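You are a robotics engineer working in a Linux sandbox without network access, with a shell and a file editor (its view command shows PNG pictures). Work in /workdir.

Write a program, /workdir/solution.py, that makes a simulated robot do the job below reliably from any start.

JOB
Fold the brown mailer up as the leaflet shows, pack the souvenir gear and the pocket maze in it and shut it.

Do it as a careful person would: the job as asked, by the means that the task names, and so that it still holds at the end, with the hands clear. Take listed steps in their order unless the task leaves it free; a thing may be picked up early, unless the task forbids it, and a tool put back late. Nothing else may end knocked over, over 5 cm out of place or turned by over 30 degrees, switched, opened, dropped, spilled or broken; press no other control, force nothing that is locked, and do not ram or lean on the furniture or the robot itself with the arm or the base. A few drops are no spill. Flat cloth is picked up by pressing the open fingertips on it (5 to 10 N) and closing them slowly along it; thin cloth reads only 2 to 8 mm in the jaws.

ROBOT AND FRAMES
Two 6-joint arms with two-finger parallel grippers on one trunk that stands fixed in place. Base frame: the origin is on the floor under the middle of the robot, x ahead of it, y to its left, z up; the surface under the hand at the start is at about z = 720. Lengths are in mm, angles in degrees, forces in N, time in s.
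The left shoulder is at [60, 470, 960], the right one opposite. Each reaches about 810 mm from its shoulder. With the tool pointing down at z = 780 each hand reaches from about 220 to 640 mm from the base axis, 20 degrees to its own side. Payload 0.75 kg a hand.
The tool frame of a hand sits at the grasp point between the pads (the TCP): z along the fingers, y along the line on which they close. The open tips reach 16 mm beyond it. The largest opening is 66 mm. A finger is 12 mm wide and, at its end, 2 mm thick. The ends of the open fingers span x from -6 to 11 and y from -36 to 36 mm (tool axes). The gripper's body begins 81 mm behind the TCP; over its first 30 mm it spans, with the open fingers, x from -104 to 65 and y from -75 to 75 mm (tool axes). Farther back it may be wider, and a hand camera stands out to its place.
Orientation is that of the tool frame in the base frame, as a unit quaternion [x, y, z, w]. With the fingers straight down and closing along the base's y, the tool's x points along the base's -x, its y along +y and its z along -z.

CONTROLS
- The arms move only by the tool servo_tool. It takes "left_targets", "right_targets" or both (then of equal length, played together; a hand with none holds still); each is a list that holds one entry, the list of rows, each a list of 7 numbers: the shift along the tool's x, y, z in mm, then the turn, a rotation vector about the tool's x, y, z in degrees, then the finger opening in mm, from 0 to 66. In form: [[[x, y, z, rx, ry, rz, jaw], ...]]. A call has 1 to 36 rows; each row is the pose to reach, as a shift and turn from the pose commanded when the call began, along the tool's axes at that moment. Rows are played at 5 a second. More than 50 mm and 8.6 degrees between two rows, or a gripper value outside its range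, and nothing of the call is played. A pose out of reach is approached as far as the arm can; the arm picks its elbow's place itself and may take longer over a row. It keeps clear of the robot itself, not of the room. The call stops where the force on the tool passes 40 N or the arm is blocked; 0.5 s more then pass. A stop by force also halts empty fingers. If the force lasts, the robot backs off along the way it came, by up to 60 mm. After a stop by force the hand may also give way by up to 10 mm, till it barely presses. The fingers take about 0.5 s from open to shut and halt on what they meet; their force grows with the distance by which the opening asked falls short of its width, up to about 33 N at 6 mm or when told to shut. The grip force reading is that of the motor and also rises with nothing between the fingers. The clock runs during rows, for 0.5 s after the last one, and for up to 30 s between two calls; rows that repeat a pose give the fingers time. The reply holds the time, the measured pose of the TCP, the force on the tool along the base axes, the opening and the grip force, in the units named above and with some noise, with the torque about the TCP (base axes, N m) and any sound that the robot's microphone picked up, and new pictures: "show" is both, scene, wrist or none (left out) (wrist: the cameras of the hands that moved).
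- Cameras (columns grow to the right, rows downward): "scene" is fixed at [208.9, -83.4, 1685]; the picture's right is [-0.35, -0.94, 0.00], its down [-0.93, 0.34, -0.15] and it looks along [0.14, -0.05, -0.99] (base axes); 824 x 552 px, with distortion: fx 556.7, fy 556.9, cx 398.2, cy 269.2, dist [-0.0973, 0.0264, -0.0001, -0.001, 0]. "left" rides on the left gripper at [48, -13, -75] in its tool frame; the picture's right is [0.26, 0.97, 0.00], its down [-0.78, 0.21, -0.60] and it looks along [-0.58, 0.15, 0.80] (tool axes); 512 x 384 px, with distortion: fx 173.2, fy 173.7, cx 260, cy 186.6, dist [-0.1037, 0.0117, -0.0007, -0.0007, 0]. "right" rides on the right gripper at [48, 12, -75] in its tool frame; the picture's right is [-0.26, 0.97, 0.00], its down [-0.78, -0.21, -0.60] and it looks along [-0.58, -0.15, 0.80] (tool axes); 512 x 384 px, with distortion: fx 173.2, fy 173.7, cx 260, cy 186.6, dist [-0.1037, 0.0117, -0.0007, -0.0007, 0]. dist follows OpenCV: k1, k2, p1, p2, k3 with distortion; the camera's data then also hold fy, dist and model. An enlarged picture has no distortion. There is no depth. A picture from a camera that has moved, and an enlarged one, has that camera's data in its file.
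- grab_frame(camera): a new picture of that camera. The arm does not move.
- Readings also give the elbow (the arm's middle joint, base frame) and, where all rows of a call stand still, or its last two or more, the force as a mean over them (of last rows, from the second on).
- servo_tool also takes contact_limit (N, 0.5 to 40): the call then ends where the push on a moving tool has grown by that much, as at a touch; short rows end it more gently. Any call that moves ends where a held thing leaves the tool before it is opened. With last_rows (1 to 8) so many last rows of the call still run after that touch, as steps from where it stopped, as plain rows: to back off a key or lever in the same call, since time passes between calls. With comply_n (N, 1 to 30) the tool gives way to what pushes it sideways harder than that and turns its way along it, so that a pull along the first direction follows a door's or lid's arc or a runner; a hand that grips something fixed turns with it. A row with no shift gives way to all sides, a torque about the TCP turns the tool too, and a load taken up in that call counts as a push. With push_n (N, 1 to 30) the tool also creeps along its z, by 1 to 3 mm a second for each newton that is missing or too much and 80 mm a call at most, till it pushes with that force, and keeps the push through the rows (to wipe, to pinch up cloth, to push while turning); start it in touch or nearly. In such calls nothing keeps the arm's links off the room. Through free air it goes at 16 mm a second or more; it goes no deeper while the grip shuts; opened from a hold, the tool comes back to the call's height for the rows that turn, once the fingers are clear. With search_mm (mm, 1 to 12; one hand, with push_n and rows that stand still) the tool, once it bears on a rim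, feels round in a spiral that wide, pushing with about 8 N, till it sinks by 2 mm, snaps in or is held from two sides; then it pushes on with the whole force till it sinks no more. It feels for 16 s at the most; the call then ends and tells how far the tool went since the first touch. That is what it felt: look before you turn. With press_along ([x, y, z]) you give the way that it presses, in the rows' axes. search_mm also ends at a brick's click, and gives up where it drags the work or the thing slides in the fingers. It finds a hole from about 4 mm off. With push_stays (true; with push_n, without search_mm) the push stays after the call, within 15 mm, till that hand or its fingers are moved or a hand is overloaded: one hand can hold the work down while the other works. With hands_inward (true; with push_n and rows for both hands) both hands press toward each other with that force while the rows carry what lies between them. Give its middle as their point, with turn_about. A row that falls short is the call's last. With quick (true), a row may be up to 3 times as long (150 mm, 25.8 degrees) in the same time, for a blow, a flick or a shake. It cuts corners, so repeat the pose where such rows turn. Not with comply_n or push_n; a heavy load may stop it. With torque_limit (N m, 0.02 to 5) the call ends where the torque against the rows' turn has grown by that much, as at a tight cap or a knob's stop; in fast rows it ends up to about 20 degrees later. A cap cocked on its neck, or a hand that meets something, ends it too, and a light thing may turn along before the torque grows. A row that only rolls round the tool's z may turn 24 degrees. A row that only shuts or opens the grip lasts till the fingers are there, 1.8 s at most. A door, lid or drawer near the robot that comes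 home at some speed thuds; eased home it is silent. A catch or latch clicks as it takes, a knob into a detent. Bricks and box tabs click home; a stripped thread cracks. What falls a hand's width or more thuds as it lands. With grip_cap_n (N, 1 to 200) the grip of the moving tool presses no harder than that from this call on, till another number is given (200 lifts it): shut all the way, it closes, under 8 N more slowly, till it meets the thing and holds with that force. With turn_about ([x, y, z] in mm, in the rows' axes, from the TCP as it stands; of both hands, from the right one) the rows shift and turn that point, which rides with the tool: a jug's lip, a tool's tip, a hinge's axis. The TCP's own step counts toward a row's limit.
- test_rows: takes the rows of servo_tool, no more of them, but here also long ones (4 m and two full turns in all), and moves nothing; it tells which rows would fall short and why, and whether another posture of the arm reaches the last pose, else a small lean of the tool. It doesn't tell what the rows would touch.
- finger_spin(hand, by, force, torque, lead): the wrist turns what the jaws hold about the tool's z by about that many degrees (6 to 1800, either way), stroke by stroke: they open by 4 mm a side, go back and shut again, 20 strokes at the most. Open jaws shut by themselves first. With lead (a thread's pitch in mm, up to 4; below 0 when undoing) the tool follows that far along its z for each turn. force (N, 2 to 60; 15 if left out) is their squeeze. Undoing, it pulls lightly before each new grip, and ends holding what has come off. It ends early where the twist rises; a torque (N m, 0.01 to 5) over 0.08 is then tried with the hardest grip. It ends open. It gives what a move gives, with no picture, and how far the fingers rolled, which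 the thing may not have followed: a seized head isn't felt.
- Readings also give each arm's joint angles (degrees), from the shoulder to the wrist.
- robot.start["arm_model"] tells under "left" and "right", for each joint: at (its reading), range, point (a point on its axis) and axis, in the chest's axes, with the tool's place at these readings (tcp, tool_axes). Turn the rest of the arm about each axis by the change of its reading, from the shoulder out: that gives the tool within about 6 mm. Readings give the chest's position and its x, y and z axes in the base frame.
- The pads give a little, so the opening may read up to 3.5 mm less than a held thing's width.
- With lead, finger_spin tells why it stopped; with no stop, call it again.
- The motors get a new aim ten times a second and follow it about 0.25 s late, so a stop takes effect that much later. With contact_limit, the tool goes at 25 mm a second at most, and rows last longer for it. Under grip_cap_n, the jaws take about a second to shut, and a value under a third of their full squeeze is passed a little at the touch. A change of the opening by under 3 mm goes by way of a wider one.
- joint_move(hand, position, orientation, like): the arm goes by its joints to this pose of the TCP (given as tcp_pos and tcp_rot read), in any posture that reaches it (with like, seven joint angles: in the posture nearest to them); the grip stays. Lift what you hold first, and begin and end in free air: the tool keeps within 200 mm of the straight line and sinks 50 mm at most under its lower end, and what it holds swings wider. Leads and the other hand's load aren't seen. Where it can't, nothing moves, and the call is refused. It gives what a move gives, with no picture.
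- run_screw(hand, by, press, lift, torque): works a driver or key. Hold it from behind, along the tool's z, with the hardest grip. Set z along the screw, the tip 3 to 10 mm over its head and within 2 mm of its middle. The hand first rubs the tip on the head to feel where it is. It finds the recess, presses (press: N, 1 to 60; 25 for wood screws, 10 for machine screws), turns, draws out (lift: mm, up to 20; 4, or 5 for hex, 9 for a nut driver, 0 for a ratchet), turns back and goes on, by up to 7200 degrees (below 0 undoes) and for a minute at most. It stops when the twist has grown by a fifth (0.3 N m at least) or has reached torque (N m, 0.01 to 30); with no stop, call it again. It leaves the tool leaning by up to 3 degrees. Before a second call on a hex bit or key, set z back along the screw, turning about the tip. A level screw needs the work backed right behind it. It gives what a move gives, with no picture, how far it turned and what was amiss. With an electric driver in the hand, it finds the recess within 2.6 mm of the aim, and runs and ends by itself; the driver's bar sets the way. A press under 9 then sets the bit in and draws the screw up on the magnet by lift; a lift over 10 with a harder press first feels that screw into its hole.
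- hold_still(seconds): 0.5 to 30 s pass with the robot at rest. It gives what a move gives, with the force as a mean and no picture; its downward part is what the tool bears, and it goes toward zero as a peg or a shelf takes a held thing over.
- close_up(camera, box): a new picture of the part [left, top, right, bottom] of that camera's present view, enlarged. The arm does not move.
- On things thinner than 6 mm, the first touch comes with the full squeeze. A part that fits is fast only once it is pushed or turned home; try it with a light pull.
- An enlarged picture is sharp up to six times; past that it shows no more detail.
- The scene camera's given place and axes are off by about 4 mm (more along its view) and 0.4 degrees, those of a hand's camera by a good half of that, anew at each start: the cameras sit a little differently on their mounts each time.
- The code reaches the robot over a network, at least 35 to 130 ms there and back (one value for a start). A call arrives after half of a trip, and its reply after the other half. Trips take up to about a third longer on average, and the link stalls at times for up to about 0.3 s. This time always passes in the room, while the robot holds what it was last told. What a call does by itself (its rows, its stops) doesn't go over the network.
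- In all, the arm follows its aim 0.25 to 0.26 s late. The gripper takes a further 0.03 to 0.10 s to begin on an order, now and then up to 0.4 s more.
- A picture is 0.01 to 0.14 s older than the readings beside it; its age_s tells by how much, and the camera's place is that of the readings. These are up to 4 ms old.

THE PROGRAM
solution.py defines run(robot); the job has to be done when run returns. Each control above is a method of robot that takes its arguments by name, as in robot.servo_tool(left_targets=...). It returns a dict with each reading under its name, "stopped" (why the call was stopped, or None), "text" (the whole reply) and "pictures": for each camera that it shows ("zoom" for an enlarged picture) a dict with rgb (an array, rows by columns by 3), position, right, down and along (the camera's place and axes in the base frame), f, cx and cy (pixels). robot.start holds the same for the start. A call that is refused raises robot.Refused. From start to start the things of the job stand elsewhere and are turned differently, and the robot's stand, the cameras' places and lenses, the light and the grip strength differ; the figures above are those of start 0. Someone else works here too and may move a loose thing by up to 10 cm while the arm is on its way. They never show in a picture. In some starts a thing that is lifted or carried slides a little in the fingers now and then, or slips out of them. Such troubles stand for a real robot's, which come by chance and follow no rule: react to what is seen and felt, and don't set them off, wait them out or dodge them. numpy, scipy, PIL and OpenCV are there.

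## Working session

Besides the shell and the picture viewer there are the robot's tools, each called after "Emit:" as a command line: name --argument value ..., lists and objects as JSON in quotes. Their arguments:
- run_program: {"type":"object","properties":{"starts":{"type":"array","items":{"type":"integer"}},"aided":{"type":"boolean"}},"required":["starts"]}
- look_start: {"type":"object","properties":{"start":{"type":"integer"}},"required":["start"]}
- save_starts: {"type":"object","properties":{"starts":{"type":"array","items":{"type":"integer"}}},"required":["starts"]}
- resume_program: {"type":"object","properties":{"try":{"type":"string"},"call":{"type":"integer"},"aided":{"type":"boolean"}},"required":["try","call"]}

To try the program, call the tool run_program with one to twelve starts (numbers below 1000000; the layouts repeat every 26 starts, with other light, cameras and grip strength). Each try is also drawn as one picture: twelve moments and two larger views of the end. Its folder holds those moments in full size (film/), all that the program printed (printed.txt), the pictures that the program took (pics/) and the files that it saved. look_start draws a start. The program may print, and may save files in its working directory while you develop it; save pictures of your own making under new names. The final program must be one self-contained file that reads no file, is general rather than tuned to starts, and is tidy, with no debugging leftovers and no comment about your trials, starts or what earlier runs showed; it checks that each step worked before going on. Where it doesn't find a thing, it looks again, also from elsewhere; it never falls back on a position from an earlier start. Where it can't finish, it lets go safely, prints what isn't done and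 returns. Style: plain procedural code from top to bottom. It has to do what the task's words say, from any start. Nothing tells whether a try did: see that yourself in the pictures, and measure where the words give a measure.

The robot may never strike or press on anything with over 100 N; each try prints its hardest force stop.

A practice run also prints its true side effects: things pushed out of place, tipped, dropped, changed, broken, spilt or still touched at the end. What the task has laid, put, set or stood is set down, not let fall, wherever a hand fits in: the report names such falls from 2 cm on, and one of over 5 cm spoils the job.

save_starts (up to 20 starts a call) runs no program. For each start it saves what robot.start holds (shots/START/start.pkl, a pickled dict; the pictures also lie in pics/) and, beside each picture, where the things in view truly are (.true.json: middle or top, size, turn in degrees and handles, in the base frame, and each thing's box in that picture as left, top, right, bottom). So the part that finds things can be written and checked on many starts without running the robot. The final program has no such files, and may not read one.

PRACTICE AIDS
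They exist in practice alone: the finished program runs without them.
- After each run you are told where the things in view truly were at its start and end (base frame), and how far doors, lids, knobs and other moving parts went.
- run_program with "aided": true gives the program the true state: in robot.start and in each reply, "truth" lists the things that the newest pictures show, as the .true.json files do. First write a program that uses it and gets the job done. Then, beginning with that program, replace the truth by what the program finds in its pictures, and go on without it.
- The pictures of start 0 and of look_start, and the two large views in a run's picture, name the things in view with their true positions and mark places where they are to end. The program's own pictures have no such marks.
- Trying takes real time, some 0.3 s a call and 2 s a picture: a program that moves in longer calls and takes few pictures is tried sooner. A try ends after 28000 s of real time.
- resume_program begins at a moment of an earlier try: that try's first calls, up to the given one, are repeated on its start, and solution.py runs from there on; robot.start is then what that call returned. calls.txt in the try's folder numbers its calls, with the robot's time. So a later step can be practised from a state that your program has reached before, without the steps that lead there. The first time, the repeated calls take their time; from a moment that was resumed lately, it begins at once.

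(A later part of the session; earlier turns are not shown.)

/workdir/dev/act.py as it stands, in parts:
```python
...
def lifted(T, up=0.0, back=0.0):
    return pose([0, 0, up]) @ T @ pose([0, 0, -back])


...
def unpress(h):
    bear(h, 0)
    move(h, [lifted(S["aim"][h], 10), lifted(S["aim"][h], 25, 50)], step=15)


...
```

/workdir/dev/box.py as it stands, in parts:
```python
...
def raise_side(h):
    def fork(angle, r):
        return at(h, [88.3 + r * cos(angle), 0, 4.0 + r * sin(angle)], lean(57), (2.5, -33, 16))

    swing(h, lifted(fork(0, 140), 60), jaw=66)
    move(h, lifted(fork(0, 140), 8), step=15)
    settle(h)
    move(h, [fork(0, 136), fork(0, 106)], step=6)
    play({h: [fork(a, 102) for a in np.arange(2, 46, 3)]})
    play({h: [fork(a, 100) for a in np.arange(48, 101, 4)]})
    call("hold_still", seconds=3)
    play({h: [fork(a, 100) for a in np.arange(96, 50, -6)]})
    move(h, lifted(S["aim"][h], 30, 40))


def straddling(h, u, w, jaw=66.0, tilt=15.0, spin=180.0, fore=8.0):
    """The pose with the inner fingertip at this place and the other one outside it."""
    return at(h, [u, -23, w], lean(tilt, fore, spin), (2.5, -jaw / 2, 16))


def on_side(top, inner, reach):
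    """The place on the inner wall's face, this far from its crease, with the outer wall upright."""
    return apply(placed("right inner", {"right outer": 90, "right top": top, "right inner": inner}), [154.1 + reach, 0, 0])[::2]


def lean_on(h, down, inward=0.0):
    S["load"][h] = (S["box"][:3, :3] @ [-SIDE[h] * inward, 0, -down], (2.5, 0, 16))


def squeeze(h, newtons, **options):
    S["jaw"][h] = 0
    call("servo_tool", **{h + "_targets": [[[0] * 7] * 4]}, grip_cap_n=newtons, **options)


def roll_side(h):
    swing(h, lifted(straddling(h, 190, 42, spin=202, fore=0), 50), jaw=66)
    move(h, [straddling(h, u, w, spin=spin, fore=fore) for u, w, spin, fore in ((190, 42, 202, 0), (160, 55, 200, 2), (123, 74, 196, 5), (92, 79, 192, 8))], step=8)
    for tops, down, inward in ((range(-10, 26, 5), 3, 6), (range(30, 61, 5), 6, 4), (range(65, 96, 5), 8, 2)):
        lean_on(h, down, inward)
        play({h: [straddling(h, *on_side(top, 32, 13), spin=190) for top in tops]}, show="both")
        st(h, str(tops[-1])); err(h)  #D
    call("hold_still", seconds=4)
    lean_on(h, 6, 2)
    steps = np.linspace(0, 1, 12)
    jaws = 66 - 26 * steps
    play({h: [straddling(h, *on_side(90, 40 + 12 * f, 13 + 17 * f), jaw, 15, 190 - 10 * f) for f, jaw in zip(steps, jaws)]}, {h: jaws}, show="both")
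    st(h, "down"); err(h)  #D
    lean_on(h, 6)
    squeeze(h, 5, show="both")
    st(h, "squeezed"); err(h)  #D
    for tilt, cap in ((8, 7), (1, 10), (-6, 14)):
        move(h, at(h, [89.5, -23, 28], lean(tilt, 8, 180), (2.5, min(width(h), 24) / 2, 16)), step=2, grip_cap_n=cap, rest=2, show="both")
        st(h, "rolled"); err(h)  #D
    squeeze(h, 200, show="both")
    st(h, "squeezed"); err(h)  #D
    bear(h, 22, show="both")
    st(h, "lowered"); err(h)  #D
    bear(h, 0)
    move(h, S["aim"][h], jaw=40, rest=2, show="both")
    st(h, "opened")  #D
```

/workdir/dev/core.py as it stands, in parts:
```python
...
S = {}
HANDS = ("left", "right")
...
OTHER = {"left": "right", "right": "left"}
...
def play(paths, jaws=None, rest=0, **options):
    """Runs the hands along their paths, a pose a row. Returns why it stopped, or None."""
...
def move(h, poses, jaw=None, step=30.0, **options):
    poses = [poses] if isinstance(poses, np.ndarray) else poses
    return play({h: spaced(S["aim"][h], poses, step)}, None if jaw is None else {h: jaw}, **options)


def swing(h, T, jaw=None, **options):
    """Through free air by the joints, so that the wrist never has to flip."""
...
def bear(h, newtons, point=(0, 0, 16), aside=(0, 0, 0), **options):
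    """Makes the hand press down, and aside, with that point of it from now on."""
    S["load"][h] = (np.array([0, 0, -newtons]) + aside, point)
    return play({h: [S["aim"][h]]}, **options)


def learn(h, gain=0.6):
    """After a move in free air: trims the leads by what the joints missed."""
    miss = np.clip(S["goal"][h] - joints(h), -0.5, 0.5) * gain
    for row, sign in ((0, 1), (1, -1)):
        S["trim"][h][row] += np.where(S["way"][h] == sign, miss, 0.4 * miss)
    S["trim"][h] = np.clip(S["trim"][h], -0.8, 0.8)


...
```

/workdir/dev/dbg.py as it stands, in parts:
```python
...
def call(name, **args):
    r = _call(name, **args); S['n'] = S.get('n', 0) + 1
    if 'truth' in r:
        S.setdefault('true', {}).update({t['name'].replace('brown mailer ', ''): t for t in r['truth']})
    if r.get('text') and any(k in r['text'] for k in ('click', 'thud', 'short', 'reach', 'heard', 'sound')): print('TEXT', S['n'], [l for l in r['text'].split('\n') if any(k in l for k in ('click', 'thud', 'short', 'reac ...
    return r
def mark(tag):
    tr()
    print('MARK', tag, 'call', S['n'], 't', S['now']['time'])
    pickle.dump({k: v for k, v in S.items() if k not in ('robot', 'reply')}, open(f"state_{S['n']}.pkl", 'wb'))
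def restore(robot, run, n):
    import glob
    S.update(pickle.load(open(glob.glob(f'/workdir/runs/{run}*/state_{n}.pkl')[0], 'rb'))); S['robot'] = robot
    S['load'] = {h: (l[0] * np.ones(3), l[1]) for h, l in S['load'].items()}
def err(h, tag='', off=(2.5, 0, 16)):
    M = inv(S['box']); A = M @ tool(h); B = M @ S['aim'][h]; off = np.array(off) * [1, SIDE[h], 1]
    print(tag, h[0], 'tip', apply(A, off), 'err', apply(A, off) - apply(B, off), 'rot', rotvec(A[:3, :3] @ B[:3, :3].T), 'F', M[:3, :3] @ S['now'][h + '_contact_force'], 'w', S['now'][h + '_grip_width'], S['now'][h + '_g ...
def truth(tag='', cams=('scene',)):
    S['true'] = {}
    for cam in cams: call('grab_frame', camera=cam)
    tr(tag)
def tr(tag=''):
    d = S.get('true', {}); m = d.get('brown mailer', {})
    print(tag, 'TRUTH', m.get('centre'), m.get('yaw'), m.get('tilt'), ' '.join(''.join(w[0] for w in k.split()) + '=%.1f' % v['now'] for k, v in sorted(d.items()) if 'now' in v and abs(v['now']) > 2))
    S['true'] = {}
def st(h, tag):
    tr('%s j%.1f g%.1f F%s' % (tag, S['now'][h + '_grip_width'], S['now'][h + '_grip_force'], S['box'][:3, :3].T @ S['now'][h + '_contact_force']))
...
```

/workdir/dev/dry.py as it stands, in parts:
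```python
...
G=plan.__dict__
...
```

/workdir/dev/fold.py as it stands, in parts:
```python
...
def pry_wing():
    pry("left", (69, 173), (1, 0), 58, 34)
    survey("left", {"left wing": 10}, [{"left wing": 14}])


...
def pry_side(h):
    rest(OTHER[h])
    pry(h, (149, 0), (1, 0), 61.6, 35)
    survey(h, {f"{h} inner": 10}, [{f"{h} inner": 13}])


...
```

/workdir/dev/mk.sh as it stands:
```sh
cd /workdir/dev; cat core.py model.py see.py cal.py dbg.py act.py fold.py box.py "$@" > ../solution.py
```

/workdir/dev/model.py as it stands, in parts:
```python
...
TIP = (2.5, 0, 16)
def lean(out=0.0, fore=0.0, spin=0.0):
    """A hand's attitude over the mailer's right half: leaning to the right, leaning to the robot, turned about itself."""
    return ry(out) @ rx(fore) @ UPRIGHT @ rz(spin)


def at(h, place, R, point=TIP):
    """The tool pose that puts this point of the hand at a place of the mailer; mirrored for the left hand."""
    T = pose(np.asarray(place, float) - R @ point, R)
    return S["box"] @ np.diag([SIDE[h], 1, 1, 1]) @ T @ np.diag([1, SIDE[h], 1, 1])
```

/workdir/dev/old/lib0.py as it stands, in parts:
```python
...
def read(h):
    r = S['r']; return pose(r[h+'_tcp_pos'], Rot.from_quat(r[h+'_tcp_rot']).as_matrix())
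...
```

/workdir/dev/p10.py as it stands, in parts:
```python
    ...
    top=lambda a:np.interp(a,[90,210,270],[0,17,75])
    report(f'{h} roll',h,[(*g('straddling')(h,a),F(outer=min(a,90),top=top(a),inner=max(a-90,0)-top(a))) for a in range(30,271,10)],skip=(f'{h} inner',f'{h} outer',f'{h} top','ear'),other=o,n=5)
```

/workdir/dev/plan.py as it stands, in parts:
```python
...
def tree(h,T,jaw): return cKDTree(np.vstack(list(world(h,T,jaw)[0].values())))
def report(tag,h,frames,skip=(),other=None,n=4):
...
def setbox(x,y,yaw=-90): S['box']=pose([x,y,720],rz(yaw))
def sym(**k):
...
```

View /workdir/pics/a.png

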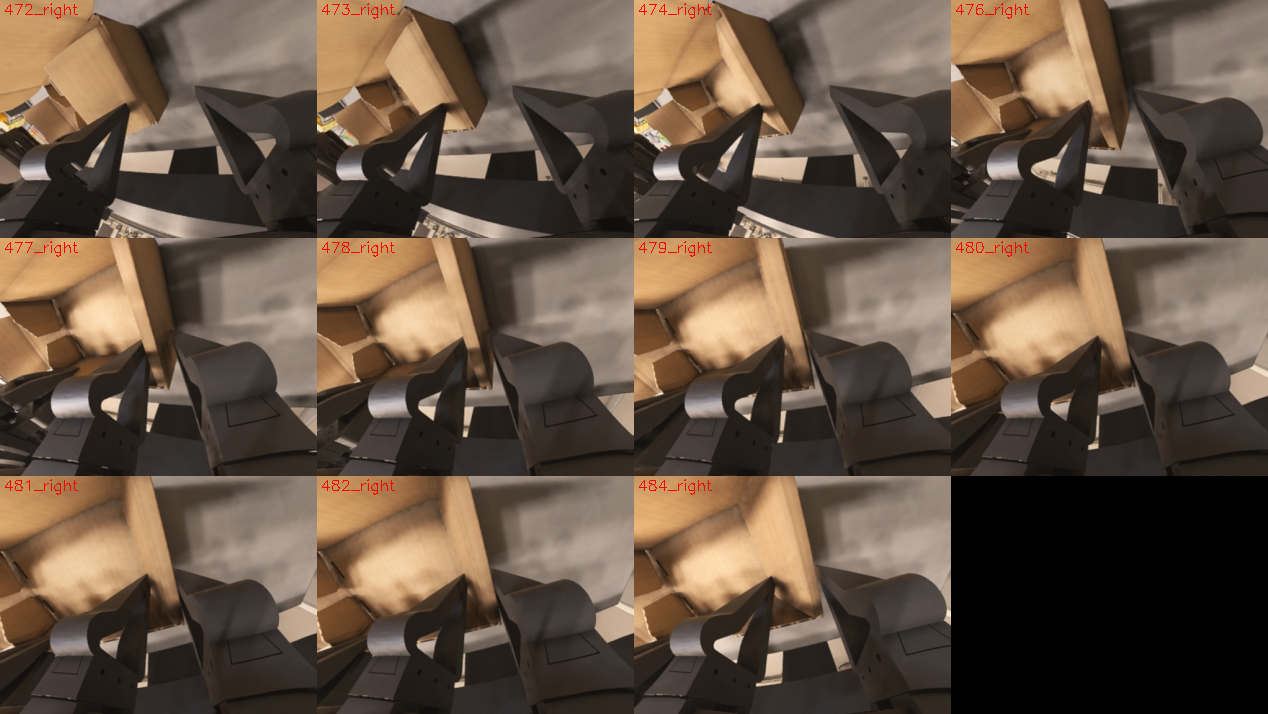

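```bash
cd /workdir/dev
python3 - <<'E'
s=open('box.py').read()
a=s.index("def straddling"); b=s.index("def on_side")
s=s[:a]+'''def straddling(h, u, w, jaw=66.0, tilt=15.0, spin=180.0, fore=8.0, v=-23.0):
    """The pose with the inner fingertip at this place and the other one outside it."""
    return at(h, [u, v, w], lean(tilt, fore, spin), (2.5, -jaw / 2, 16))


'''+s[b:]
a=s.index("    call(\"hold_still\", seconds=4)\n    lean_on(h, 6, 2)")
s=s[:a]+'''    call("hold_still", seconds=3)
    lean_on(h, 4, 0)
    play({h: [straddling(h, *on_side(90, 36 + 22 * f, 13 + 39 * f), 66, 15 - 12 * f, 190 - 10 * f, 8, -23 + 7 * f) for f in np.linspace(0, 1, 14)]}, show="both")
    st(h, "down"); err(h)  #D
    lean_on(h, 0)
    move(h, straddling(h, 52, 17, 66, 3, 180, 8, -16), show="both")
    st(h, "centred"); err(h)  #D
    for cap in (4, 7):
        squeeze(h, cap, show="both")
        st(h, "squeezed"); err(h)  #D
    for newtons in (8, 14, 20):
        bear(h, newtons, show="both")
        st(h, "lowered"); err(h)  #D
    bear(h, 0)
    move(h, S["aim"][h], jaw=40, rest=2, show="both")
    st(h, "opened")  #D
'''
open('box.py','w').write(s)
s=open('dbg.py').read()
s=s.replace("if 'now' in v and abs(v['now']) > 2)","if 'now' in v and abs(v['now']) > 2 and not k.startswith(S.get('mute', '#')))")
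open('dbg.py','w').write(s)
E
cat > r2.py <<'E'


def run(robot):
    restore(robot, '051', 416); S['mute'] = 'left'
    try:
        h = 'right'
        roll_side('right')
        move(h, S['aim'][h], jaw=66); move(h, lifted(S['aim'][h], 70)); truth('lifted', ('scene', 'right', 'left'))
        mark('rolled')
    except Failed as failure:
        print("Not done:", failure)
E
sh mk.sh r2.py
```

```text
(no output)
```

Emit:
resume_program --try "051_start23" --call 416 --aided true

```text
start 23: the program ran to its end; ended at 822 s after 20 calls; force stops 0; side effects: mailer front is still touched; picture: runs/052_start23/film.png
truly, at the start (base frame, mm): brown mailer middle [297.0, -27.0, 721.0], turned -95.0 degrees; souvenir gear middle [378.0, -250.0, 728.0], turned -75.0 degrees; brown mailer inside top [301.0, -27.0, 723.0], turned -95.0 degrees; pocket maze middle [591.0, -198.0, 728.0], turned 14.0 degrees; brown mailer left outer wall middle [308.0, 91.0, 721.0], turned to -0.0 degrees (shut 90.0, open 0.0); brown mailer left back ear middle [387.0, 73.0, 721.0], turned to 0.0 degrees (shut 90.0, open 0.0); brown mailer left wall top middle [311.0, 123.0, 721.0], turned to 0.0 degrees (shut 90.0, open 0.0); brown mailer left inner wall middle [314.0, 156.0, 721.0], turned to 0.0 degrees (shut 90.0, open 0.0); brown mailer back wall middle [379.0, -34.0, 721.0], turned to -0.0 degrees (shut 90.0, open 0.0); brown mailer left front ear middle [227.0, 88.0, 721.0], turned to -0.0 degrees (shut 90.0, open 0.0); brown mailer left lid wing middle [468.0, 56.0, 721.0], turned to 0.0 degrees (shut 90.0, open 0.0); brown mailer front wall middle [216.0, -19.0, 721.0], turned to 0.0 degrees (shut 90.0, open 0.0); brown mailer lid middle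 [459.0, -42.0, 721.0], turned to -0.0 degrees (shut 90.0, open 0.0); brown mailer right lid wing middle [450.0, -140.0, 721.0], turned to 0.0 degrees (shut 90.0, open 0.0); brown mailer right back ear middle [367.0, -142.0, 721.0], turned to 0.0 degrees (shut 90.0, open 0.0); brown mailer right inner wall middle [280.0, -209.0, 721.0], turned to 0.0 degrees (shut 90.0, open 0.0)
truly, at the end (base frame, mm): brown mailer middle [357.0, 30.0, 721.0], turned -92.0 degrees; brown mailer inside top [361.0, 30.0, 723.0], turned -92.0 degrees; brown mailer right inner wall middle [354.0, -69.0, 789.0], turned to 46.5 degrees (shut 90.0, open 0.0); brown mailer left front ear middle [331.0, 118.0, 750.0], turned to 85.0 degrees (shut 90.0, open 0.0); brown mailer front wall middle [305.0, 32.0, 751.0], turned to 89.7 degrees (shut 90.0, open 0.0); brown mailer right wall top middle [353.0, -94.0, 771.0], turned to 50.9 degrees (shut 90.0, open 0.0); brown mailer right front ear middle [324.0, -55.0, 750.0], turned to 86.1 degrees (shut 90.0, open 0.0); brown mailer right outer wall middle [353.0, -76.0, 745.0], turned to 51.3 degrees (shut 90.0, open 0.0); brown mailer left outer wall middle [361.0, 141.0, 741.0], turned to 41.7 degrees (shut 90.0, open 0.0); brown mailer right lid wing middle [418.0, -70.0, 831.0], turned to 1.4 degrees (shut 90.0, open 0.0); brown mailer right back ear middle [387.0, -59.0, 752.0], turned to 80.9 degrees (shut 90.0, open 0.0); brown mailer left back ear middle [394.0, 118.0, 752.0], turned to 80.3 degrees (shut 90.0, open 0.0); brown mailer left wall top middle [362.0, 165.0, 763.0], turned to 1.2 degrees (shut 90.0, open 0.0); brown mailer left inner wall middle [363.0, 183.0, 790.0], turned to 15.4 degrees (shut 90.0, open 0.0); brown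 mailer lid middle [422.0, 28.0, 831.0], turned to 1.2 degrees (shut 90.0, open 0.0); brown mailer back wall middle [413.0, 28.0, 751.0], turned to 83.1 degrees (shut 90.0, open 0.0)
truly, parts that move: brown mailer left outer wall turns from 90 (shut) to 0 (open) degrees: -0 at the start, -0.1 to 86.2 on the way, 41.7 at the end; brown mailer left back ear turns from 90 (shut) to 0 (open) degrees: 0 at the start, -17.1 to 138.3 on the way, 80.3 at the end; brown mailer left wall top turns from 90 (shut) to 0 (open) degrees: 0 at the start, 0 to 9 on the way, 1.2 at the end; brown mailer left inner wall turns from 90 (shut) to 0 (open) degrees: 0 at the start, 0 to 27 on the way, 15.4 at the end; brown mailer back wall turns from 90 (shut) to 0 (open) degrees: -0 at the start, -0 to 142.9 on the way, 83.1 at the end; brown mailer left front ear turns from 90 (shut) to 0 (open) degrees: -0 at the start, -1 to 139 on the way, 85 at the end; brown mailer left lid wing turns from 90 (shut) to 0 (open) degrees: 0 at the start, 0 to 17.2 on the way, 14.8 at the end; brown mailer front wall turns from 90 (shut) to 0 (open) degrees: 0 at the start, 0 to 91.1 on the way, 89.7 at the end
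w=89.4 rbe=90.6 rfe=90.2 riw=30.2 row=90.5 rwt=30.7
 r tip [106.7 -28.3  64. ] err [ 0.3  0.3 -1.3] rot [-0.2 -0.1 -0.3] F [11.7 -4.5  4.7] w 65.0 0.1
60 j66.0 g0.0 F[ 8.9 -3.6  6.5] TRUTH [359.0, 32.0, 721.0] -92.0 0 bw=80.6 fw=89.4 rbe=90.3 rfe=90.2 riw=30.6 row=90.5 rwt=64.4
 r tip [101.1 -28.5  53.8] err [ 0.4  0.2 -1.4] rot [-0.3 -0.1 -0.6] F [ 8.9 -3.6  6.5] w 66.0 0.0
95 j65.9 g0.0 F[-4.4  3.1  9.2] TRUTH [359.0, 32.0, 721.0] -92.0 0 bw=81.4 fw=89.4 rbe=89.9 rfe=89.9 riw=55.2 row=90.4 rwt=72.7
 r tip [ 99.2 -28.7  43.9] err [-2.5 -0.   0.2] rot [ 0.   0.1 -0.2] F [-4.4  3.1  9.2] w 65.9 0.0
down j65.9 g0.1 F[ 8.7 -4.1  4.1] TRUTH [359.0, 32.0, 721.0] -92.0 0 bw=83.0 fw=89.9 rbe=89.2 rfe=89.4 riw=63.4 row=88.5 rwt=88.2
 r tip [ 86.6 -18.3  11.3] err [ 0.7 -2.3 -3.9] rot [-0.2 -0.3  0.1] F [ 8.7 -4.1  4.1] w 65.9 0.1
centred j65.9 g0.1 F[ 1.5 -1.8 -4.1] TRUTH [359.0, 32.0, 721.0] -92.0 0 bw=83.1 fw=89.8 rbe=89.1 rfe=89.3 riw=60.1 row=88.3 rwt=87.2
 r tip [ 84.1 -17.   14.9] err [-0.8 -1.  -0.4] rot [ 0.1 -0.1  0.4] F [ 1.5 -1.8 -4.1] w 65.9 0.1
squeezed j21.0 g2.9 F[-2.8  0.  -0.4] TRUTH [358.0, 30.0, 722.0] -92.0 0 bw=83.1 fw=89.7 rbe=89.3 rfe=89.4 riw=77.2 row=88.9 rwt=87.6
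 r tip [ 80.7 -15.5  18.7] err [-4.3  0.5  3.4] rot [0.3 0.3 0.5] F [-2.8  0.  -0.4] w 21.0 2.9
squeezed j19.8 g5.7 F[-5.   2.2 -0.4] TRUTH [358.0, 31.0, 722.0] -92.0 0 bw=83.1 fw=89.7 rbe=89.3 rfe=89.4 riw=80.3 row=88.9 rwt=85.6
 r tip [ 80.8 -15.   19. ] err [-4.1  1.   3.7] rot [0.3 0.4 0.5] F [-5.   2.2 -0.4] w 19.8 5.7
lowered j19.8 g6.0 F[-8.7  4.8  0.3] TRUTH [358.0, 31.0, 722.0] -92.0 0 bw=83.1 fw=89.6 rbe=89.3 rfe=89.4 riw=80.9 row=88.9 rwt=85.2
 r tip [ 80.9 -15.   18.4] err [-4.   1.   3.1] rot [0.4 0.5 0.2] F [-8.7  4.8  0.3] w 19.8 6.0
lowered j19.8 g5.9 F[-1.2 -1.8  3.1] TRUTH [357.0, 30.0, 721.0] -92.0 0 bw=83.1 fw=89.6 rbe=89.3 rfe=89.4 riw=81.1 row=88.9 rwt=85.0
 r tip [ 81.1 -16.1  18.2] err [-3.9 -0.1  2.9] rot [0.2 0.4 0. ] F [-1.2 -1.8  3.1] w 19.8 5.9
lowered j19.4 g6.1 F[-3.9  0.2 11.4] TRUTH [357.0, 30.0, 721.0] -92.0 0 bw=83.1 fw=89.6 rbe=89.3 rfe=89.4 riw=81.2 row=88.9 rwt=85.0
 r tip [ 81.1 -16.2  18. ] err [-3.9 -0.2  2.7] rot [0.2 0.5 0.1] F [-3.9  0.2 11.4] w 19.4 6.1
opened j39.9 g0.5 F[-3.1  2.5  2.2] TRUTH [357.0, 30.0, 721.0] -92.0 0 bw=83.1 fw=89.7 rbe=89.2 rfe=89.4 riw=76.6 row=88.6 rwt=82.9
lifted TRUTH [357.0, 30.0, 721.0] -92.0 0 bw=83.1 fw=89.7 rbe=80.9 rfe=86.1 riw=46.5 row=51.3 rwt=50.9
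 TRUTH None None None 
MARK rolled call 436 t 821.6
```

```bash
cd /workdir/dev; python3 - <<'E'
s=open('box.py').read()
a=s.index("    lean_on(h, 0)\n    move(h, straddling(h, 52")
s=s[:a]+'''    lean_on(h, 0)
    move(h, straddling(h, 54, 11, 66, 0, 180, 8, -16))
    st(h, "centred"); err(h); mark("centred")  #D
    for cap in (7, 14, 200):
        squeeze(h, cap, show="both")
        st(h, "squeezed"); err(h)  #D
    for tilt in (6, 0, -6):
        move(h, at(h, [87, -16, 12], lean(tilt, 8, 180)), rest=2, show="both")
        st(h, "rolled"); err(h)  #D
    bear(h, 0)
    move(h, S["aim"][h], jaw=40, rest=2, show="both")
    st(h, "opened")  #D
'''
s=s.replace('for top in tops]}, show="both")','for top in tops]})').replace('np.linspace(0, 1, 14)]}, show="both")','np.linspace(0, 1, 14)]})')
s=s.replace('''        st(h, str(tops[-1])); err(h)  #D
''','')
open('box.py','w').write(s)
E
sh mk.sh r2.py
```

```text
(no output)
```

Emit:
resume_program --try "051_start23" --call 416 --aided true

```text
start 23: the program ran to its end; ended at 823 s after 21 calls; force stops 0; side effects: mailer front is still touched; picture: runs/053_start23/film.png
truly, at the start (base frame, mm): brown mailer middle [297.0, -27.0, 721.0], turned -95.0 degrees; souvenir gear middle [378.0, -250.0, 728.0], turned -75.0 degrees; brown mailer inside top [301.0, -27.0, 723.0], turned -95.0 degrees; pocket maze middle [591.0, -198.0, 728.0], turned 14.0 degrees; brown mailer left outer wall middle [308.0, 91.0, 721.0], turned to -0.0 degrees (shut 90.0, open 0.0); brown mailer left back ear middle [387.0, 73.0, 721.0], turned to 0.0 degrees (shut 90.0, open 0.0); brown mailer left wall top middle [311.0, 123.0, 721.0], turned to 0.0 degrees (shut 90.0, open 0.0); brown mailer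 left inner wall middle [314.0, 156.0, 721.0], turned to 0.0 degrees (shut 90.0, open 0.0); brown mailer back wall middle [379.0, -34.0, 721.0], turned to -0.0 degrees (shut 90.0, open 0.0); brown mailer left front ear middle [227.0, 88.0, 721.0], turned to -0.0 degrees (shut 90.0, open 0.0); brown mailer left lid wing middle [468.0, 56.0, 721.0], turned to 0.0 degrees (shut 90.0, open 0.0); brown mailer front wall middle [216.0, -19.0, 721.0], turned to 0.0 degrees (shut 90.0, open 0.0); brown mailer lid middle [459.0, -42.0, 721.0], turned to -0.0 degrees (shut 90.0, open 0.0); brown mailer right lid wing middle [450.0, -140.0, 721.0], turned to 0.0 degrees (shut 90.0, open 0.0); brown mailer right back ear middle [367.0, -142.0, 721.0], turned to 0.0 degrees (shut 90.0, open 0.0); brown mailer right inner wall middle [280.0, -209.0, 721.0], turned to 0.0 degrees (shut 90.0, open 0.0)
truly, at the end (base frame, mm): brown mailer middle [358.0, 30.0, 723.0], turned -92.0 degrees; brown mailer inside top [362.0, 30.0, 724.0], turned -92.0 degrees; brown mailer right wall top middle [355.0, -55.0, 783.0], turned to 77.7 degrees (shut 90.0, open 0.0); brown mailer left front ear middle [331.0, 118.0, 750.0], turned to 84.7 degrees (shut 90.0, open 0.0); brown mailer right inner wall middle [355.0, -51.0, 755.0], turned to 101.4 degrees (shut 90.0, open 0.0); brown mailer front wall middle [305.0, 32.0, 752.0], turned to 89.4 degrees (shut 90.0, open 0.0); brown mailer right outer wall middle [355.0, -58.0, 753.0], turned to 89.6 degrees (shut 90.0, open 0.0); brown mailer right back ear middle [388.0, -56.0, 754.0], turned to 89.4 degrees (shut 90.0, open 0.0); brown mailer left outer wall middle [361.0, 140.0, 741.0], turned to 41.7 degrees (shut 90.0, open 0.0); brown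 mailer right lid wing middle [420.0, -70.0, 833.0], turned to 1.4 degrees (shut 90.0, open 0.0); brown mailer left back ear middle [394.0, 118.0, 752.0], turned to 80.3 degrees (shut 90.0, open 0.0); brown mailer left wall top middle [362.0, 165.0, 763.0], turned to 1.2 degrees (shut 90.0, open 0.0); brown mailer left inner wall middle [363.0, 183.0, 790.0], turned to 15.4 degrees (shut 90.0, open 0.0); brown mailer lid middle [424.0, 29.0, 832.0], turned to 1.0 degrees (shut 90.0, open 0.0); brown mailer back wall middle [414.0, 28.0, 752.0], turned to 82.7 degrees (shut 90.0, open 0.0); brown mailer left lid wing middle [422.0, 127.0, 831.0], turned to 14.8 degrees (shut 90.0, open 0.0)
truly, parts that move: brown mailer left outer wall turns from 90 (shut) to 0 (open) degrees: -0 at the start, -0 to 41.7 on the way, 41.7 at the end; brown mailer left back ear turns from 90 (shut) to 0 (open) degrees: 0 at the start, 0 to 80.4 on the way, 80.3 at the end; brown mailer left wall top turns from 90 (shut) to 0 (open) degrees: 0 at the start, 0 to 1.3 on the way, 1.2 at the end; brown mailer left inner wall turns from 90 (shut) to 0 (open) degrees: 0 at the start, 0 to 15.5 on the way, 15.4 at the end; brown mailer back wall turns from 90 (shut) to 0 (open) degrees: -0 at the start, -0 to 83.9 on the way, 82.7 at the end; brown mailer left front ear turns from 90 (shut) to 0 (open) degrees: -0 at the start, -0 to 85.2 on the way, 84.7 at the end; brown mailer left lid wing turns from 90 (shut) to 0 (open) degrees: 0 at the start, 0 to 14.8 on the way, 14.8 at the end; brown mailer front wall turns from 90 (shut) to 0 (open) degrees: 0 at the start, 0 to 89.9 on the way, 89.4 at the end
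down j66.1 g0.0 F[ 7.7 -5.1  4.2] TRUTH [359.0, 31.0, 721.0] -92.0 0 bw=82.5 fw=89.9 rbe=89.2 rfe=89.4 riw=66.9 row=88.5 rwt=85.1
 r tip [ 86.8 -18.9  11. ] err [ 0.8 -2.9 -4.1] rot [-0.1 -0.3  0.1] F [ 7.7 -5.1  4.2] w 66.1 0.0
centred j66.1 g0.0 F[ 8.3 -6.   3.9] TRUTH [359.0, 31.0, 721.0] -92.0 0 bw=82.6 fw=89.8 rbe=89.2 rfe=89.4 riw=66.0 row=88.4 rwt=85.2
 r tip [ 85.1 -17.4  11.1] err [-1.9 -1.4  0.1] rot [ 0.4  0.3 -0.3] F [ 8.3 -6.   3.9] w 66.1 0.0
 TRUTH None None None 
MARK centred call 424 t 806.5
squeezed j17.9 g5.2 F[ 0.9 -2.2  1.9] TRUTH [357.0, 30.0, 722.0] -92.0 0 bw=82.7 fw=89.6 rbe=89.3 rfe=89.4 riw=93.7 row=89.1 rwt=76.8
 r tip [ 82.6 -18.7  10.5] err [-4.4 -2.7 -0.5] rot [0.3 0.2 0.1] F [ 0.9 -2.2  1.9] w 17.9 5.2
squeezed j8.7 g14.5 F[-1.7  0.6  4.9] TRUTH [359.0, 31.0, 721.0] -91.0 0 bw=82.6 fw=89.6 rbe=89.5 rfe=89.5 riw=109.1 row=90.0 rwt=71.0
 r tip [ 85.6 -16.3  10. ] err [-1.4 -0.3 -1. ] rot [ 0.2 -0.1 -0.1] F [-1.7  0.6  4.9] w 8.7 14.5
squeezed j8.7 g14.5 F[-2.   0.4  6.1] TRUTH [359.0, 31.0, 721.0] -91.0 0 bw=82.6 fw=89.6 rbe=89.5 rfe=89.5 riw=109.1 row=89.9 rwt=71.0
 r tip [ 85.6 -16.3   9.9] err [-1.4 -0.3 -1.1] rot [ 0.2 -0.2 -0.2] F [-2.   0.4  6.1] w 8.7 14.5
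rolled j9.3 g15.7 F[-11.7   6.1  -5.7] TRUTH [357.0, 30.0, 721.0] -92.0 0 bw=82.6 fw=89.6 rbe=89.5 rfe=89.5 riw=109.6 row=89.9 rwt=70.5
 r tip [ 85.9 -18.7  10.3] err [-1.1 -2.7 -1.7] rot [-0.1 -0.2 -0. ] F [-11.7   6.1  -5.7] w 9.3 15.7
rolled j8.8 g14.2 F[ 9.5 -6.   3.3] TRUTH [358.0, 30.0, 722.0] -92.0 1 bw=82.6 fw=89.6 rbe=89.5 rfe=89.5 riw=105.0 row=89.8 rwt=75.3
 r tip [ 86.4 -17.3  11.6] err [-0.6 -1.3 -0.4] rot [-0.1  0.1 -0.1] F [ 9.5 -6.   3.3] w 8.8 14.2
rolled j9.0 g15.5 F[10.  -5.1  2.6] TRUTH [358.0, 30.0, 722.0] -92.0 1 bw=82.6 fw=89.6 rbe=89.9 rfe=89.8 riw=101.8 row=90.3 rwt=78.6
 r tip [ 86.6 -17.3  11.5] err [-0.4 -1.3 -0.5] rot [-0.1  0.1 -0.5] F [10.  -5.1  2.6] w 9.0 15.5
opened j39.9 g0.0 F[ 2.5 -2.6 -4.4] TRUTH [358.0, 30.0, 722.0] -92.0 1 bw=82.7 fw=89.5 rbe=89.4 rfe=89.5 riw=101.4 row=89.6 rwt=77.7
lifted TRUTH [358.0, 30.0, 723.0] -92.0 1 bw=82.7 fw=89.4 rbe=89.4 rfe=89.5 riw=101.4 row=89.6 rwt=77.7
 TRUTH None None None 
MARK rolled call 437 t 822.5
```

```bash
cd /workdir/dev
cat > r2.py <<'E'


def run(robot):
    restore(robot, '053', 437); S['mute'] = 'left'
    try:
        h = 'right'
        T = at(h, [83, -10, 63], lean(10, 0, -90))
        swing(h, lifted(T, 40), jaw=0)
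        move(h, lifted(T, 8)); learn(h); move(h, T, step=3, show='both'); st(h, 'touch'); err(h)
        for n in (8, 14, 20, 26):
            bear(h, n, TIP, show='both'); st(h, n); err(h); print(S['reply']['text'][-300:] if n == 26 else '')
        unpress(h); truth('lifted', ('scene', 'right', 'left'))
        mark('pressed')
    except Failed as failure:
        print("Not done:", failure)
E
sh mk.sh r2.py; cat > p11.py <<'E'
from dry import *
g=lambda n:G[n]
h='right'; setbox(358,30,-92); o=tree(OTHER[h],g('pinching')(OTHER[h],90),2)
F={**sym(front_ear=90,back_ear=90),'front':90,'back':85,'lid':2,f'{h} outer':90,f'{h} top':78,f'{h} inner':102}
for R in ((10,0,-90),(25,0,-90),(10,0,90),(10,8,180),(30,0,180)):
    report(str(R),h,[(at(h,[83,-10,63+d],lean(*R)),0,F) for d in (0,40)],skip=(f'{h} inner',f'{h} outer',f'{h} top','ear'),other=o,n=3)
E
python3 p11.py
```

```text
(10, 0, -90) rail-lid 1; d405-other 1; rail-right wing 2; | q3 [87. 86.] q4 [8. 7.] q5min 48.0 q6 [-39. -38.]
(25, 0, -90) rail-right wing 6; d405-other 20; rail-lid 23; | q3 [100.  99.] q4 [30. 26.] q5min 31.0 q6 [-63. -58.]
(10, 0, 90) rail-right wing 2; rail-lid 4; rail-tuck 9; | q3 [89. 87.] q4 [8. 7.] q5min 47.0 q6 [140. 141.]
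(10, 8, 180) rail-other 8; cam-lid 23; cam-tuck 23; | q3 [93. 92.] q4 [-3. -2.] q5min 40.0 q6 [-119. -119.]
(30, 0, 180) q6 -2; cam-right wing 9; q5 29; | q3 [104. 104.] q4 [44. 38.] q5min 27.0 q6 [-167. -159.]
```

```bash
cd /workdir/dev; cat > p11.py <<'E'
from dry import *
g=lambda n:G[n]
for h in HANDS:
  setbox(360,30,-90); o=tree(OTHER[h],g('pinching')(OTHER[h],90),2)
  F={**sym(front_ear=90,back_ear=90),'front':90,'back':88,'lid':3,'left wing':15,f'{h} outer':90,f'{h} top':78,f'{h} inner':102}
  for R in ((25,0,-90),(25,5,-90),(20,5,-120),(15,8,-135)):
    report(h+str(R),h,[(at(h,[83,-30,63+d],lean(*R)),0,F) for d in (0,30)],skip=(f'{h} inner',f'{h} outer',f'{h} top','ear'),other=o,n=3)
E
python3 p11.py
```

```text
left(25, 0, -90) rail-left wing 6; tip-front 18; d405-other 20; | q3 [113. 113.] q4 [39. 34.] q5min 29.0 q6 [-78. -72.]
left(25, 5, -90) rail-left wing 13; tip-front 17; d405-other 18; | q3 [116. 116.] q4 [37. 31.] q5min 22.0 q6 [-75. -68.]
left(20, 5, -120) d405-other 6; tip-front 16; rail-left wing 17; | q3 [114. 113.] q4 [22. 19.] q5min 25.0 q6 [-89. -85.]
left(15, 8, -135) tip-front 14; d405-other 22; cam-left wing 26; | q3 [112. 111.] q4 [6. 5.] q5min 27.0 q6 [-87. -86.]
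right(25, 0, -90) rail-right wing 9; tip-front 18; d405-other 20; | q3 [102. 101.] q4 [32. 28.] q5min 31.0 q6 [-65. -61.]
right(25, 5, -90) tip-front 17; d405-other 18; rail-right wing 19; | q3 [105. 105.] q4 [27. 23.] q5min 24.0 q6 [-59. -55.]
right(20, 5, -120) d405-other 6; tip-front 16; rail-right wing 21; | q3 [102. 101.] q4 [15. 14.] q5min 29.0 q6 [-77. -75.]
right(15, 8, -135) tip-front 14; d405-other 22; rail-tuck 29; | q3 [99. 99.] q4 [3. 2.] q5min 32.0 q6 [-79. -79.]
```

```bash
cd /workdir/dev; sed -i 's/\[83, -10, 63\], lean(10, 0, -90)/[83, -25, 63], lean(15, 8, 225)/' r2.py; sh mk.sh r2.py
```

```text
(no output)
```

Emit:
resume_program --try "053_start23" --call 437 --aided true

```text
start 23: the program ran to its end; ended at 834 s after 12 calls; force stops 0; side effects: mailer front is still touched; picture: runs/054_start23/film.png
truly, at the start (base frame, mm): brown mailer middle [297.0, -27.0, 721.0], turned -95.0 degrees; souvenir gear middle [378.0, -250.0, 728.0], turned -75.0 degrees; brown mailer inside top [301.0, -27.0, 723.0], turned -95.0 degrees; pocket maze middle [591.0, -198.0, 728.0], turned 14.0 degrees; brown mailer left outer wall middle [308.0, 91.0, 721.0], turned to -0.0 degrees (shut 90.0, open 0.0); brown mailer left back ear middle [387.0, 73.0, 721.0], turned to 0.0 degrees (shut 90.0, open 0.0); brown mailer left wall top middle [311.0, 123.0, 721.0], turned to 0.0 degrees (shut 90.0, open 0.0); brown mailer left inner wall middle [314.0, 156.0, 721.0], turned to 0.0 degrees (shut 90.0, open 0.0); brown mailer back wall middle [379.0, -34.0, 721.0], turned to -0.0 degrees (shut 90.0, open 0.0); brown mailer left front ear middle [227.0, 88.0, 721.0], turned to -0.0 degrees (shut 90.0, open 0.0); brown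 mailer left lid wing middle [468.0, 56.0, 721.0], turned to 0.0 degrees (shut 90.0, open 0.0); brown mailer front wall middle [216.0, -19.0, 721.0], turned to 0.0 degrees (shut 90.0, open 0.0); brown mailer lid middle [459.0, -42.0, 721.0], turned to -0.0 degrees (shut 90.0, open 0.0); brown mailer right lid wing middle [450.0, -140.0, 721.0], turned to 0.0 degrees (shut 90.0, open 0.0); brown mailer right back ear middle [367.0, -142.0, 721.0], turned to 0.0 degrees (shut 90.0, open 0.0); brown mailer right inner wall middle [280.0, -209.0, 721.0], turned to 0.0 degrees (shut 90.0, open 0.0)
truly, at the end (base frame, mm): brown mailer middle [359.0, 31.0, 722.0], turned -92.0 degrees; souvenir gear middle [505.0, -63.0, 728.0], turned -66.0 degrees; brown mailer inside top [363.0, 31.0, 724.0], turned -92.0 degrees; pocket maze middle [490.0, -128.0, 728.0], turned 25.0 degrees; brown mailer left front ear middle [332.0, 119.0, 752.0], turned to 83.8 degrees (shut 90.0, open 0.0); brown mailer front wall middle [306.0, 32.0, 752.0], turned to 88.7 degrees (shut 90.0, open 0.0); brown mailer left outer wall middle [363.0, 141.0, 743.0], turned to 41.7 degrees (shut 90.0, open 0.0); brown mailer left back ear middle [396.0, 118.0, 754.0], turned to 80.3 degrees (shut 90.0, open 0.0); brown mailer left wall top middle [364.0, 166.0, 766.0], turned to 1.2 degrees (shut 90.0, open 0.0); brown mailer right wall top middle [357.0, -55.0, 781.0], turned to 83.7 degrees (shut 90.0, open 0.0); brown mailer right lid wing middle [421.0, -71.0, 831.0], turned to 1.4 degrees (shut 90.0, open 0.0); brown mailer left inner wall middle [364.0, 183.0, 793.0], turned to 15.4 degrees (shut 90.0, open 0.0); brown mailer right inner wall middle [357.0, -51.0, 752.0], turned to 95.5 degrees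 (shut 90.0, open 0.0); brown mailer right outer wall middle [357.0, -58.0, 751.0], turned to 89.5 degrees (shut 90.0, open 0.0); brown mailer back wall middle [416.0, 29.0, 752.0], turned to 82.8 degrees (shut 90.0, open 0.0); brown mailer left lid wing middle [422.0, 126.0, 834.0], turned to 14.8 degrees (shut 90.0, open 0.0)
truly, parts that move: brown mailer left outer wall turns from 90 (shut) to 0 (open) degrees: -0 at the start, -0 to 41.7 on the way, 41.7 at the end; brown mailer left back ear turns from 90 (shut) to 0 (open) degrees: 0 at the start, 0 to 80.4 on the way, 80.3 at the end; brown mailer left wall top turns from 90 (shut) to 0 (open) degrees: 0 at the start, 0 to 1.3 on the way, 1.2 at the end; brown mailer left inner wall turns from 90 (shut) to 0 (open) degrees: 0 at the start, 0 to 15.5 on the way, 15.4 at the end; brown mailer back wall turns from 90 (shut) to 0 (open) degrees: -0 at the start, -0 to 83.9 on the way, 82.8 at the end; brown mailer left front ear turns from 90 (shut) to 0 (open) degrees: -0 at the start, -0 to 85.2 on the way, 83.8 at the end; brown mailer left lid wing turns from 90 (shut) to 0 (open) degrees: 0 at the start, 0 to 14.8 on the way, 14.8 at the end; brown mailer front wall turns from 90 (shut) to 0 (open) degrees: 0 at the start, 0 to 89.9 on the way, 88.7 at the end
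touch j0.2 g15.6 F[ 0.3 -1.   6.8] TRUTH [359.0, 30.0, 723.0] -92.0 1 bw=82.5 fw=88.3 rbe=89.4 rfe=89.5 riw=100.3 row=89.7 rwt=78.9
 r tip [ 84.  -24.3  64.3] err [1.  0.7 1.3] rot [ 0.1 -0.2 -0. ] F [ 0.3 -1.   6.8] w 0.2 15.6
TEXT 441 ['heard: click, click']
8 j0.2 g16.0 F[-1.9  1.6 13.3] TRUTH [360.0, 31.0, 723.0] -92.0 1 bw=82.5 fw=88.7 rbe=89.9 riw=98.6 row=89.8 rwt=80.6
 r tip [ 83.7 -25.1  62.3] err [ 0.7 -0.1 -0.7] rot [ 0.1 -0.1  0.1] F [-1.9  1.6 13.3] w 0.2 16.0

14 j0.2 g15.8 F[-1.4  0.6 17.3] TRUTH [360.0, 31.0, 723.0] -92.0 1 bw=82.6 fw=88.7 rbe=90.1 riw=98.6 row=89.9 rwt=80.6
 r tip [ 83.6 -25.1  62.2] err [ 0.6 -0.1 -0.8] rot [ 0.1 -0.1  0.1] F [-1.4  0.6 17.3] w 0.2 15.8

20 j0.2 g15.6 F[ 1.8 -1.7 20.8] TRUTH [360.0, 31.0, 723.0] -92.0 1 bw=82.6 fw=88.7 rbe=89.6 riw=97.5 row=89.6 rwt=81.9
 r tip [ 83.8 -25.1  61.9] err [ 0.8 -0.1 -1.1] rot [ 0.2 -0.2  0.1] F [ 1.8 -1.7 20.8] w 0.2 15.6

26 j0.2 g16.9 F[-2.   1.  25.4] TRUTH [360.0, 31.0, 723.0] -92.0 1 bw=82.7 fw=88.7 rbe=89.4 riw=96.0 row=89.5 rwt=83.3
 r tip [ 83.8 -25.   61.7] err [ 0.8 -0.  -1.3] rot [ 0.2 -0.2  0.1] F [-2.   1.  25.4] w 0.2 16.9
joint angles: [56.5, 31.5, 0.0, 99.3, 2.7, 31.5, -77.0]
right_elbow: [173.7, -296.4, 1185.0]
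right joints allow a turn about the tool's z of: [250.0, -100.0]
chest position: [-0.3, 0.1, 960.1]
chest axes: [[1.0, 0.0, 0.0002], [0.0, 1.0, 0.0], [-0.0002, 0.0, 1.0]]
stops so far: 1, the hardest at 40 N
lifted TRUTH [359.0, 31.0, 722.0] -92.0 1 bw=82.8 fw=88.7 rbe=89.5 riw=95.5 row=89.5 rwt=83.7
 TRUTH None None None 
MARK pressed call 449 t 834.0
```

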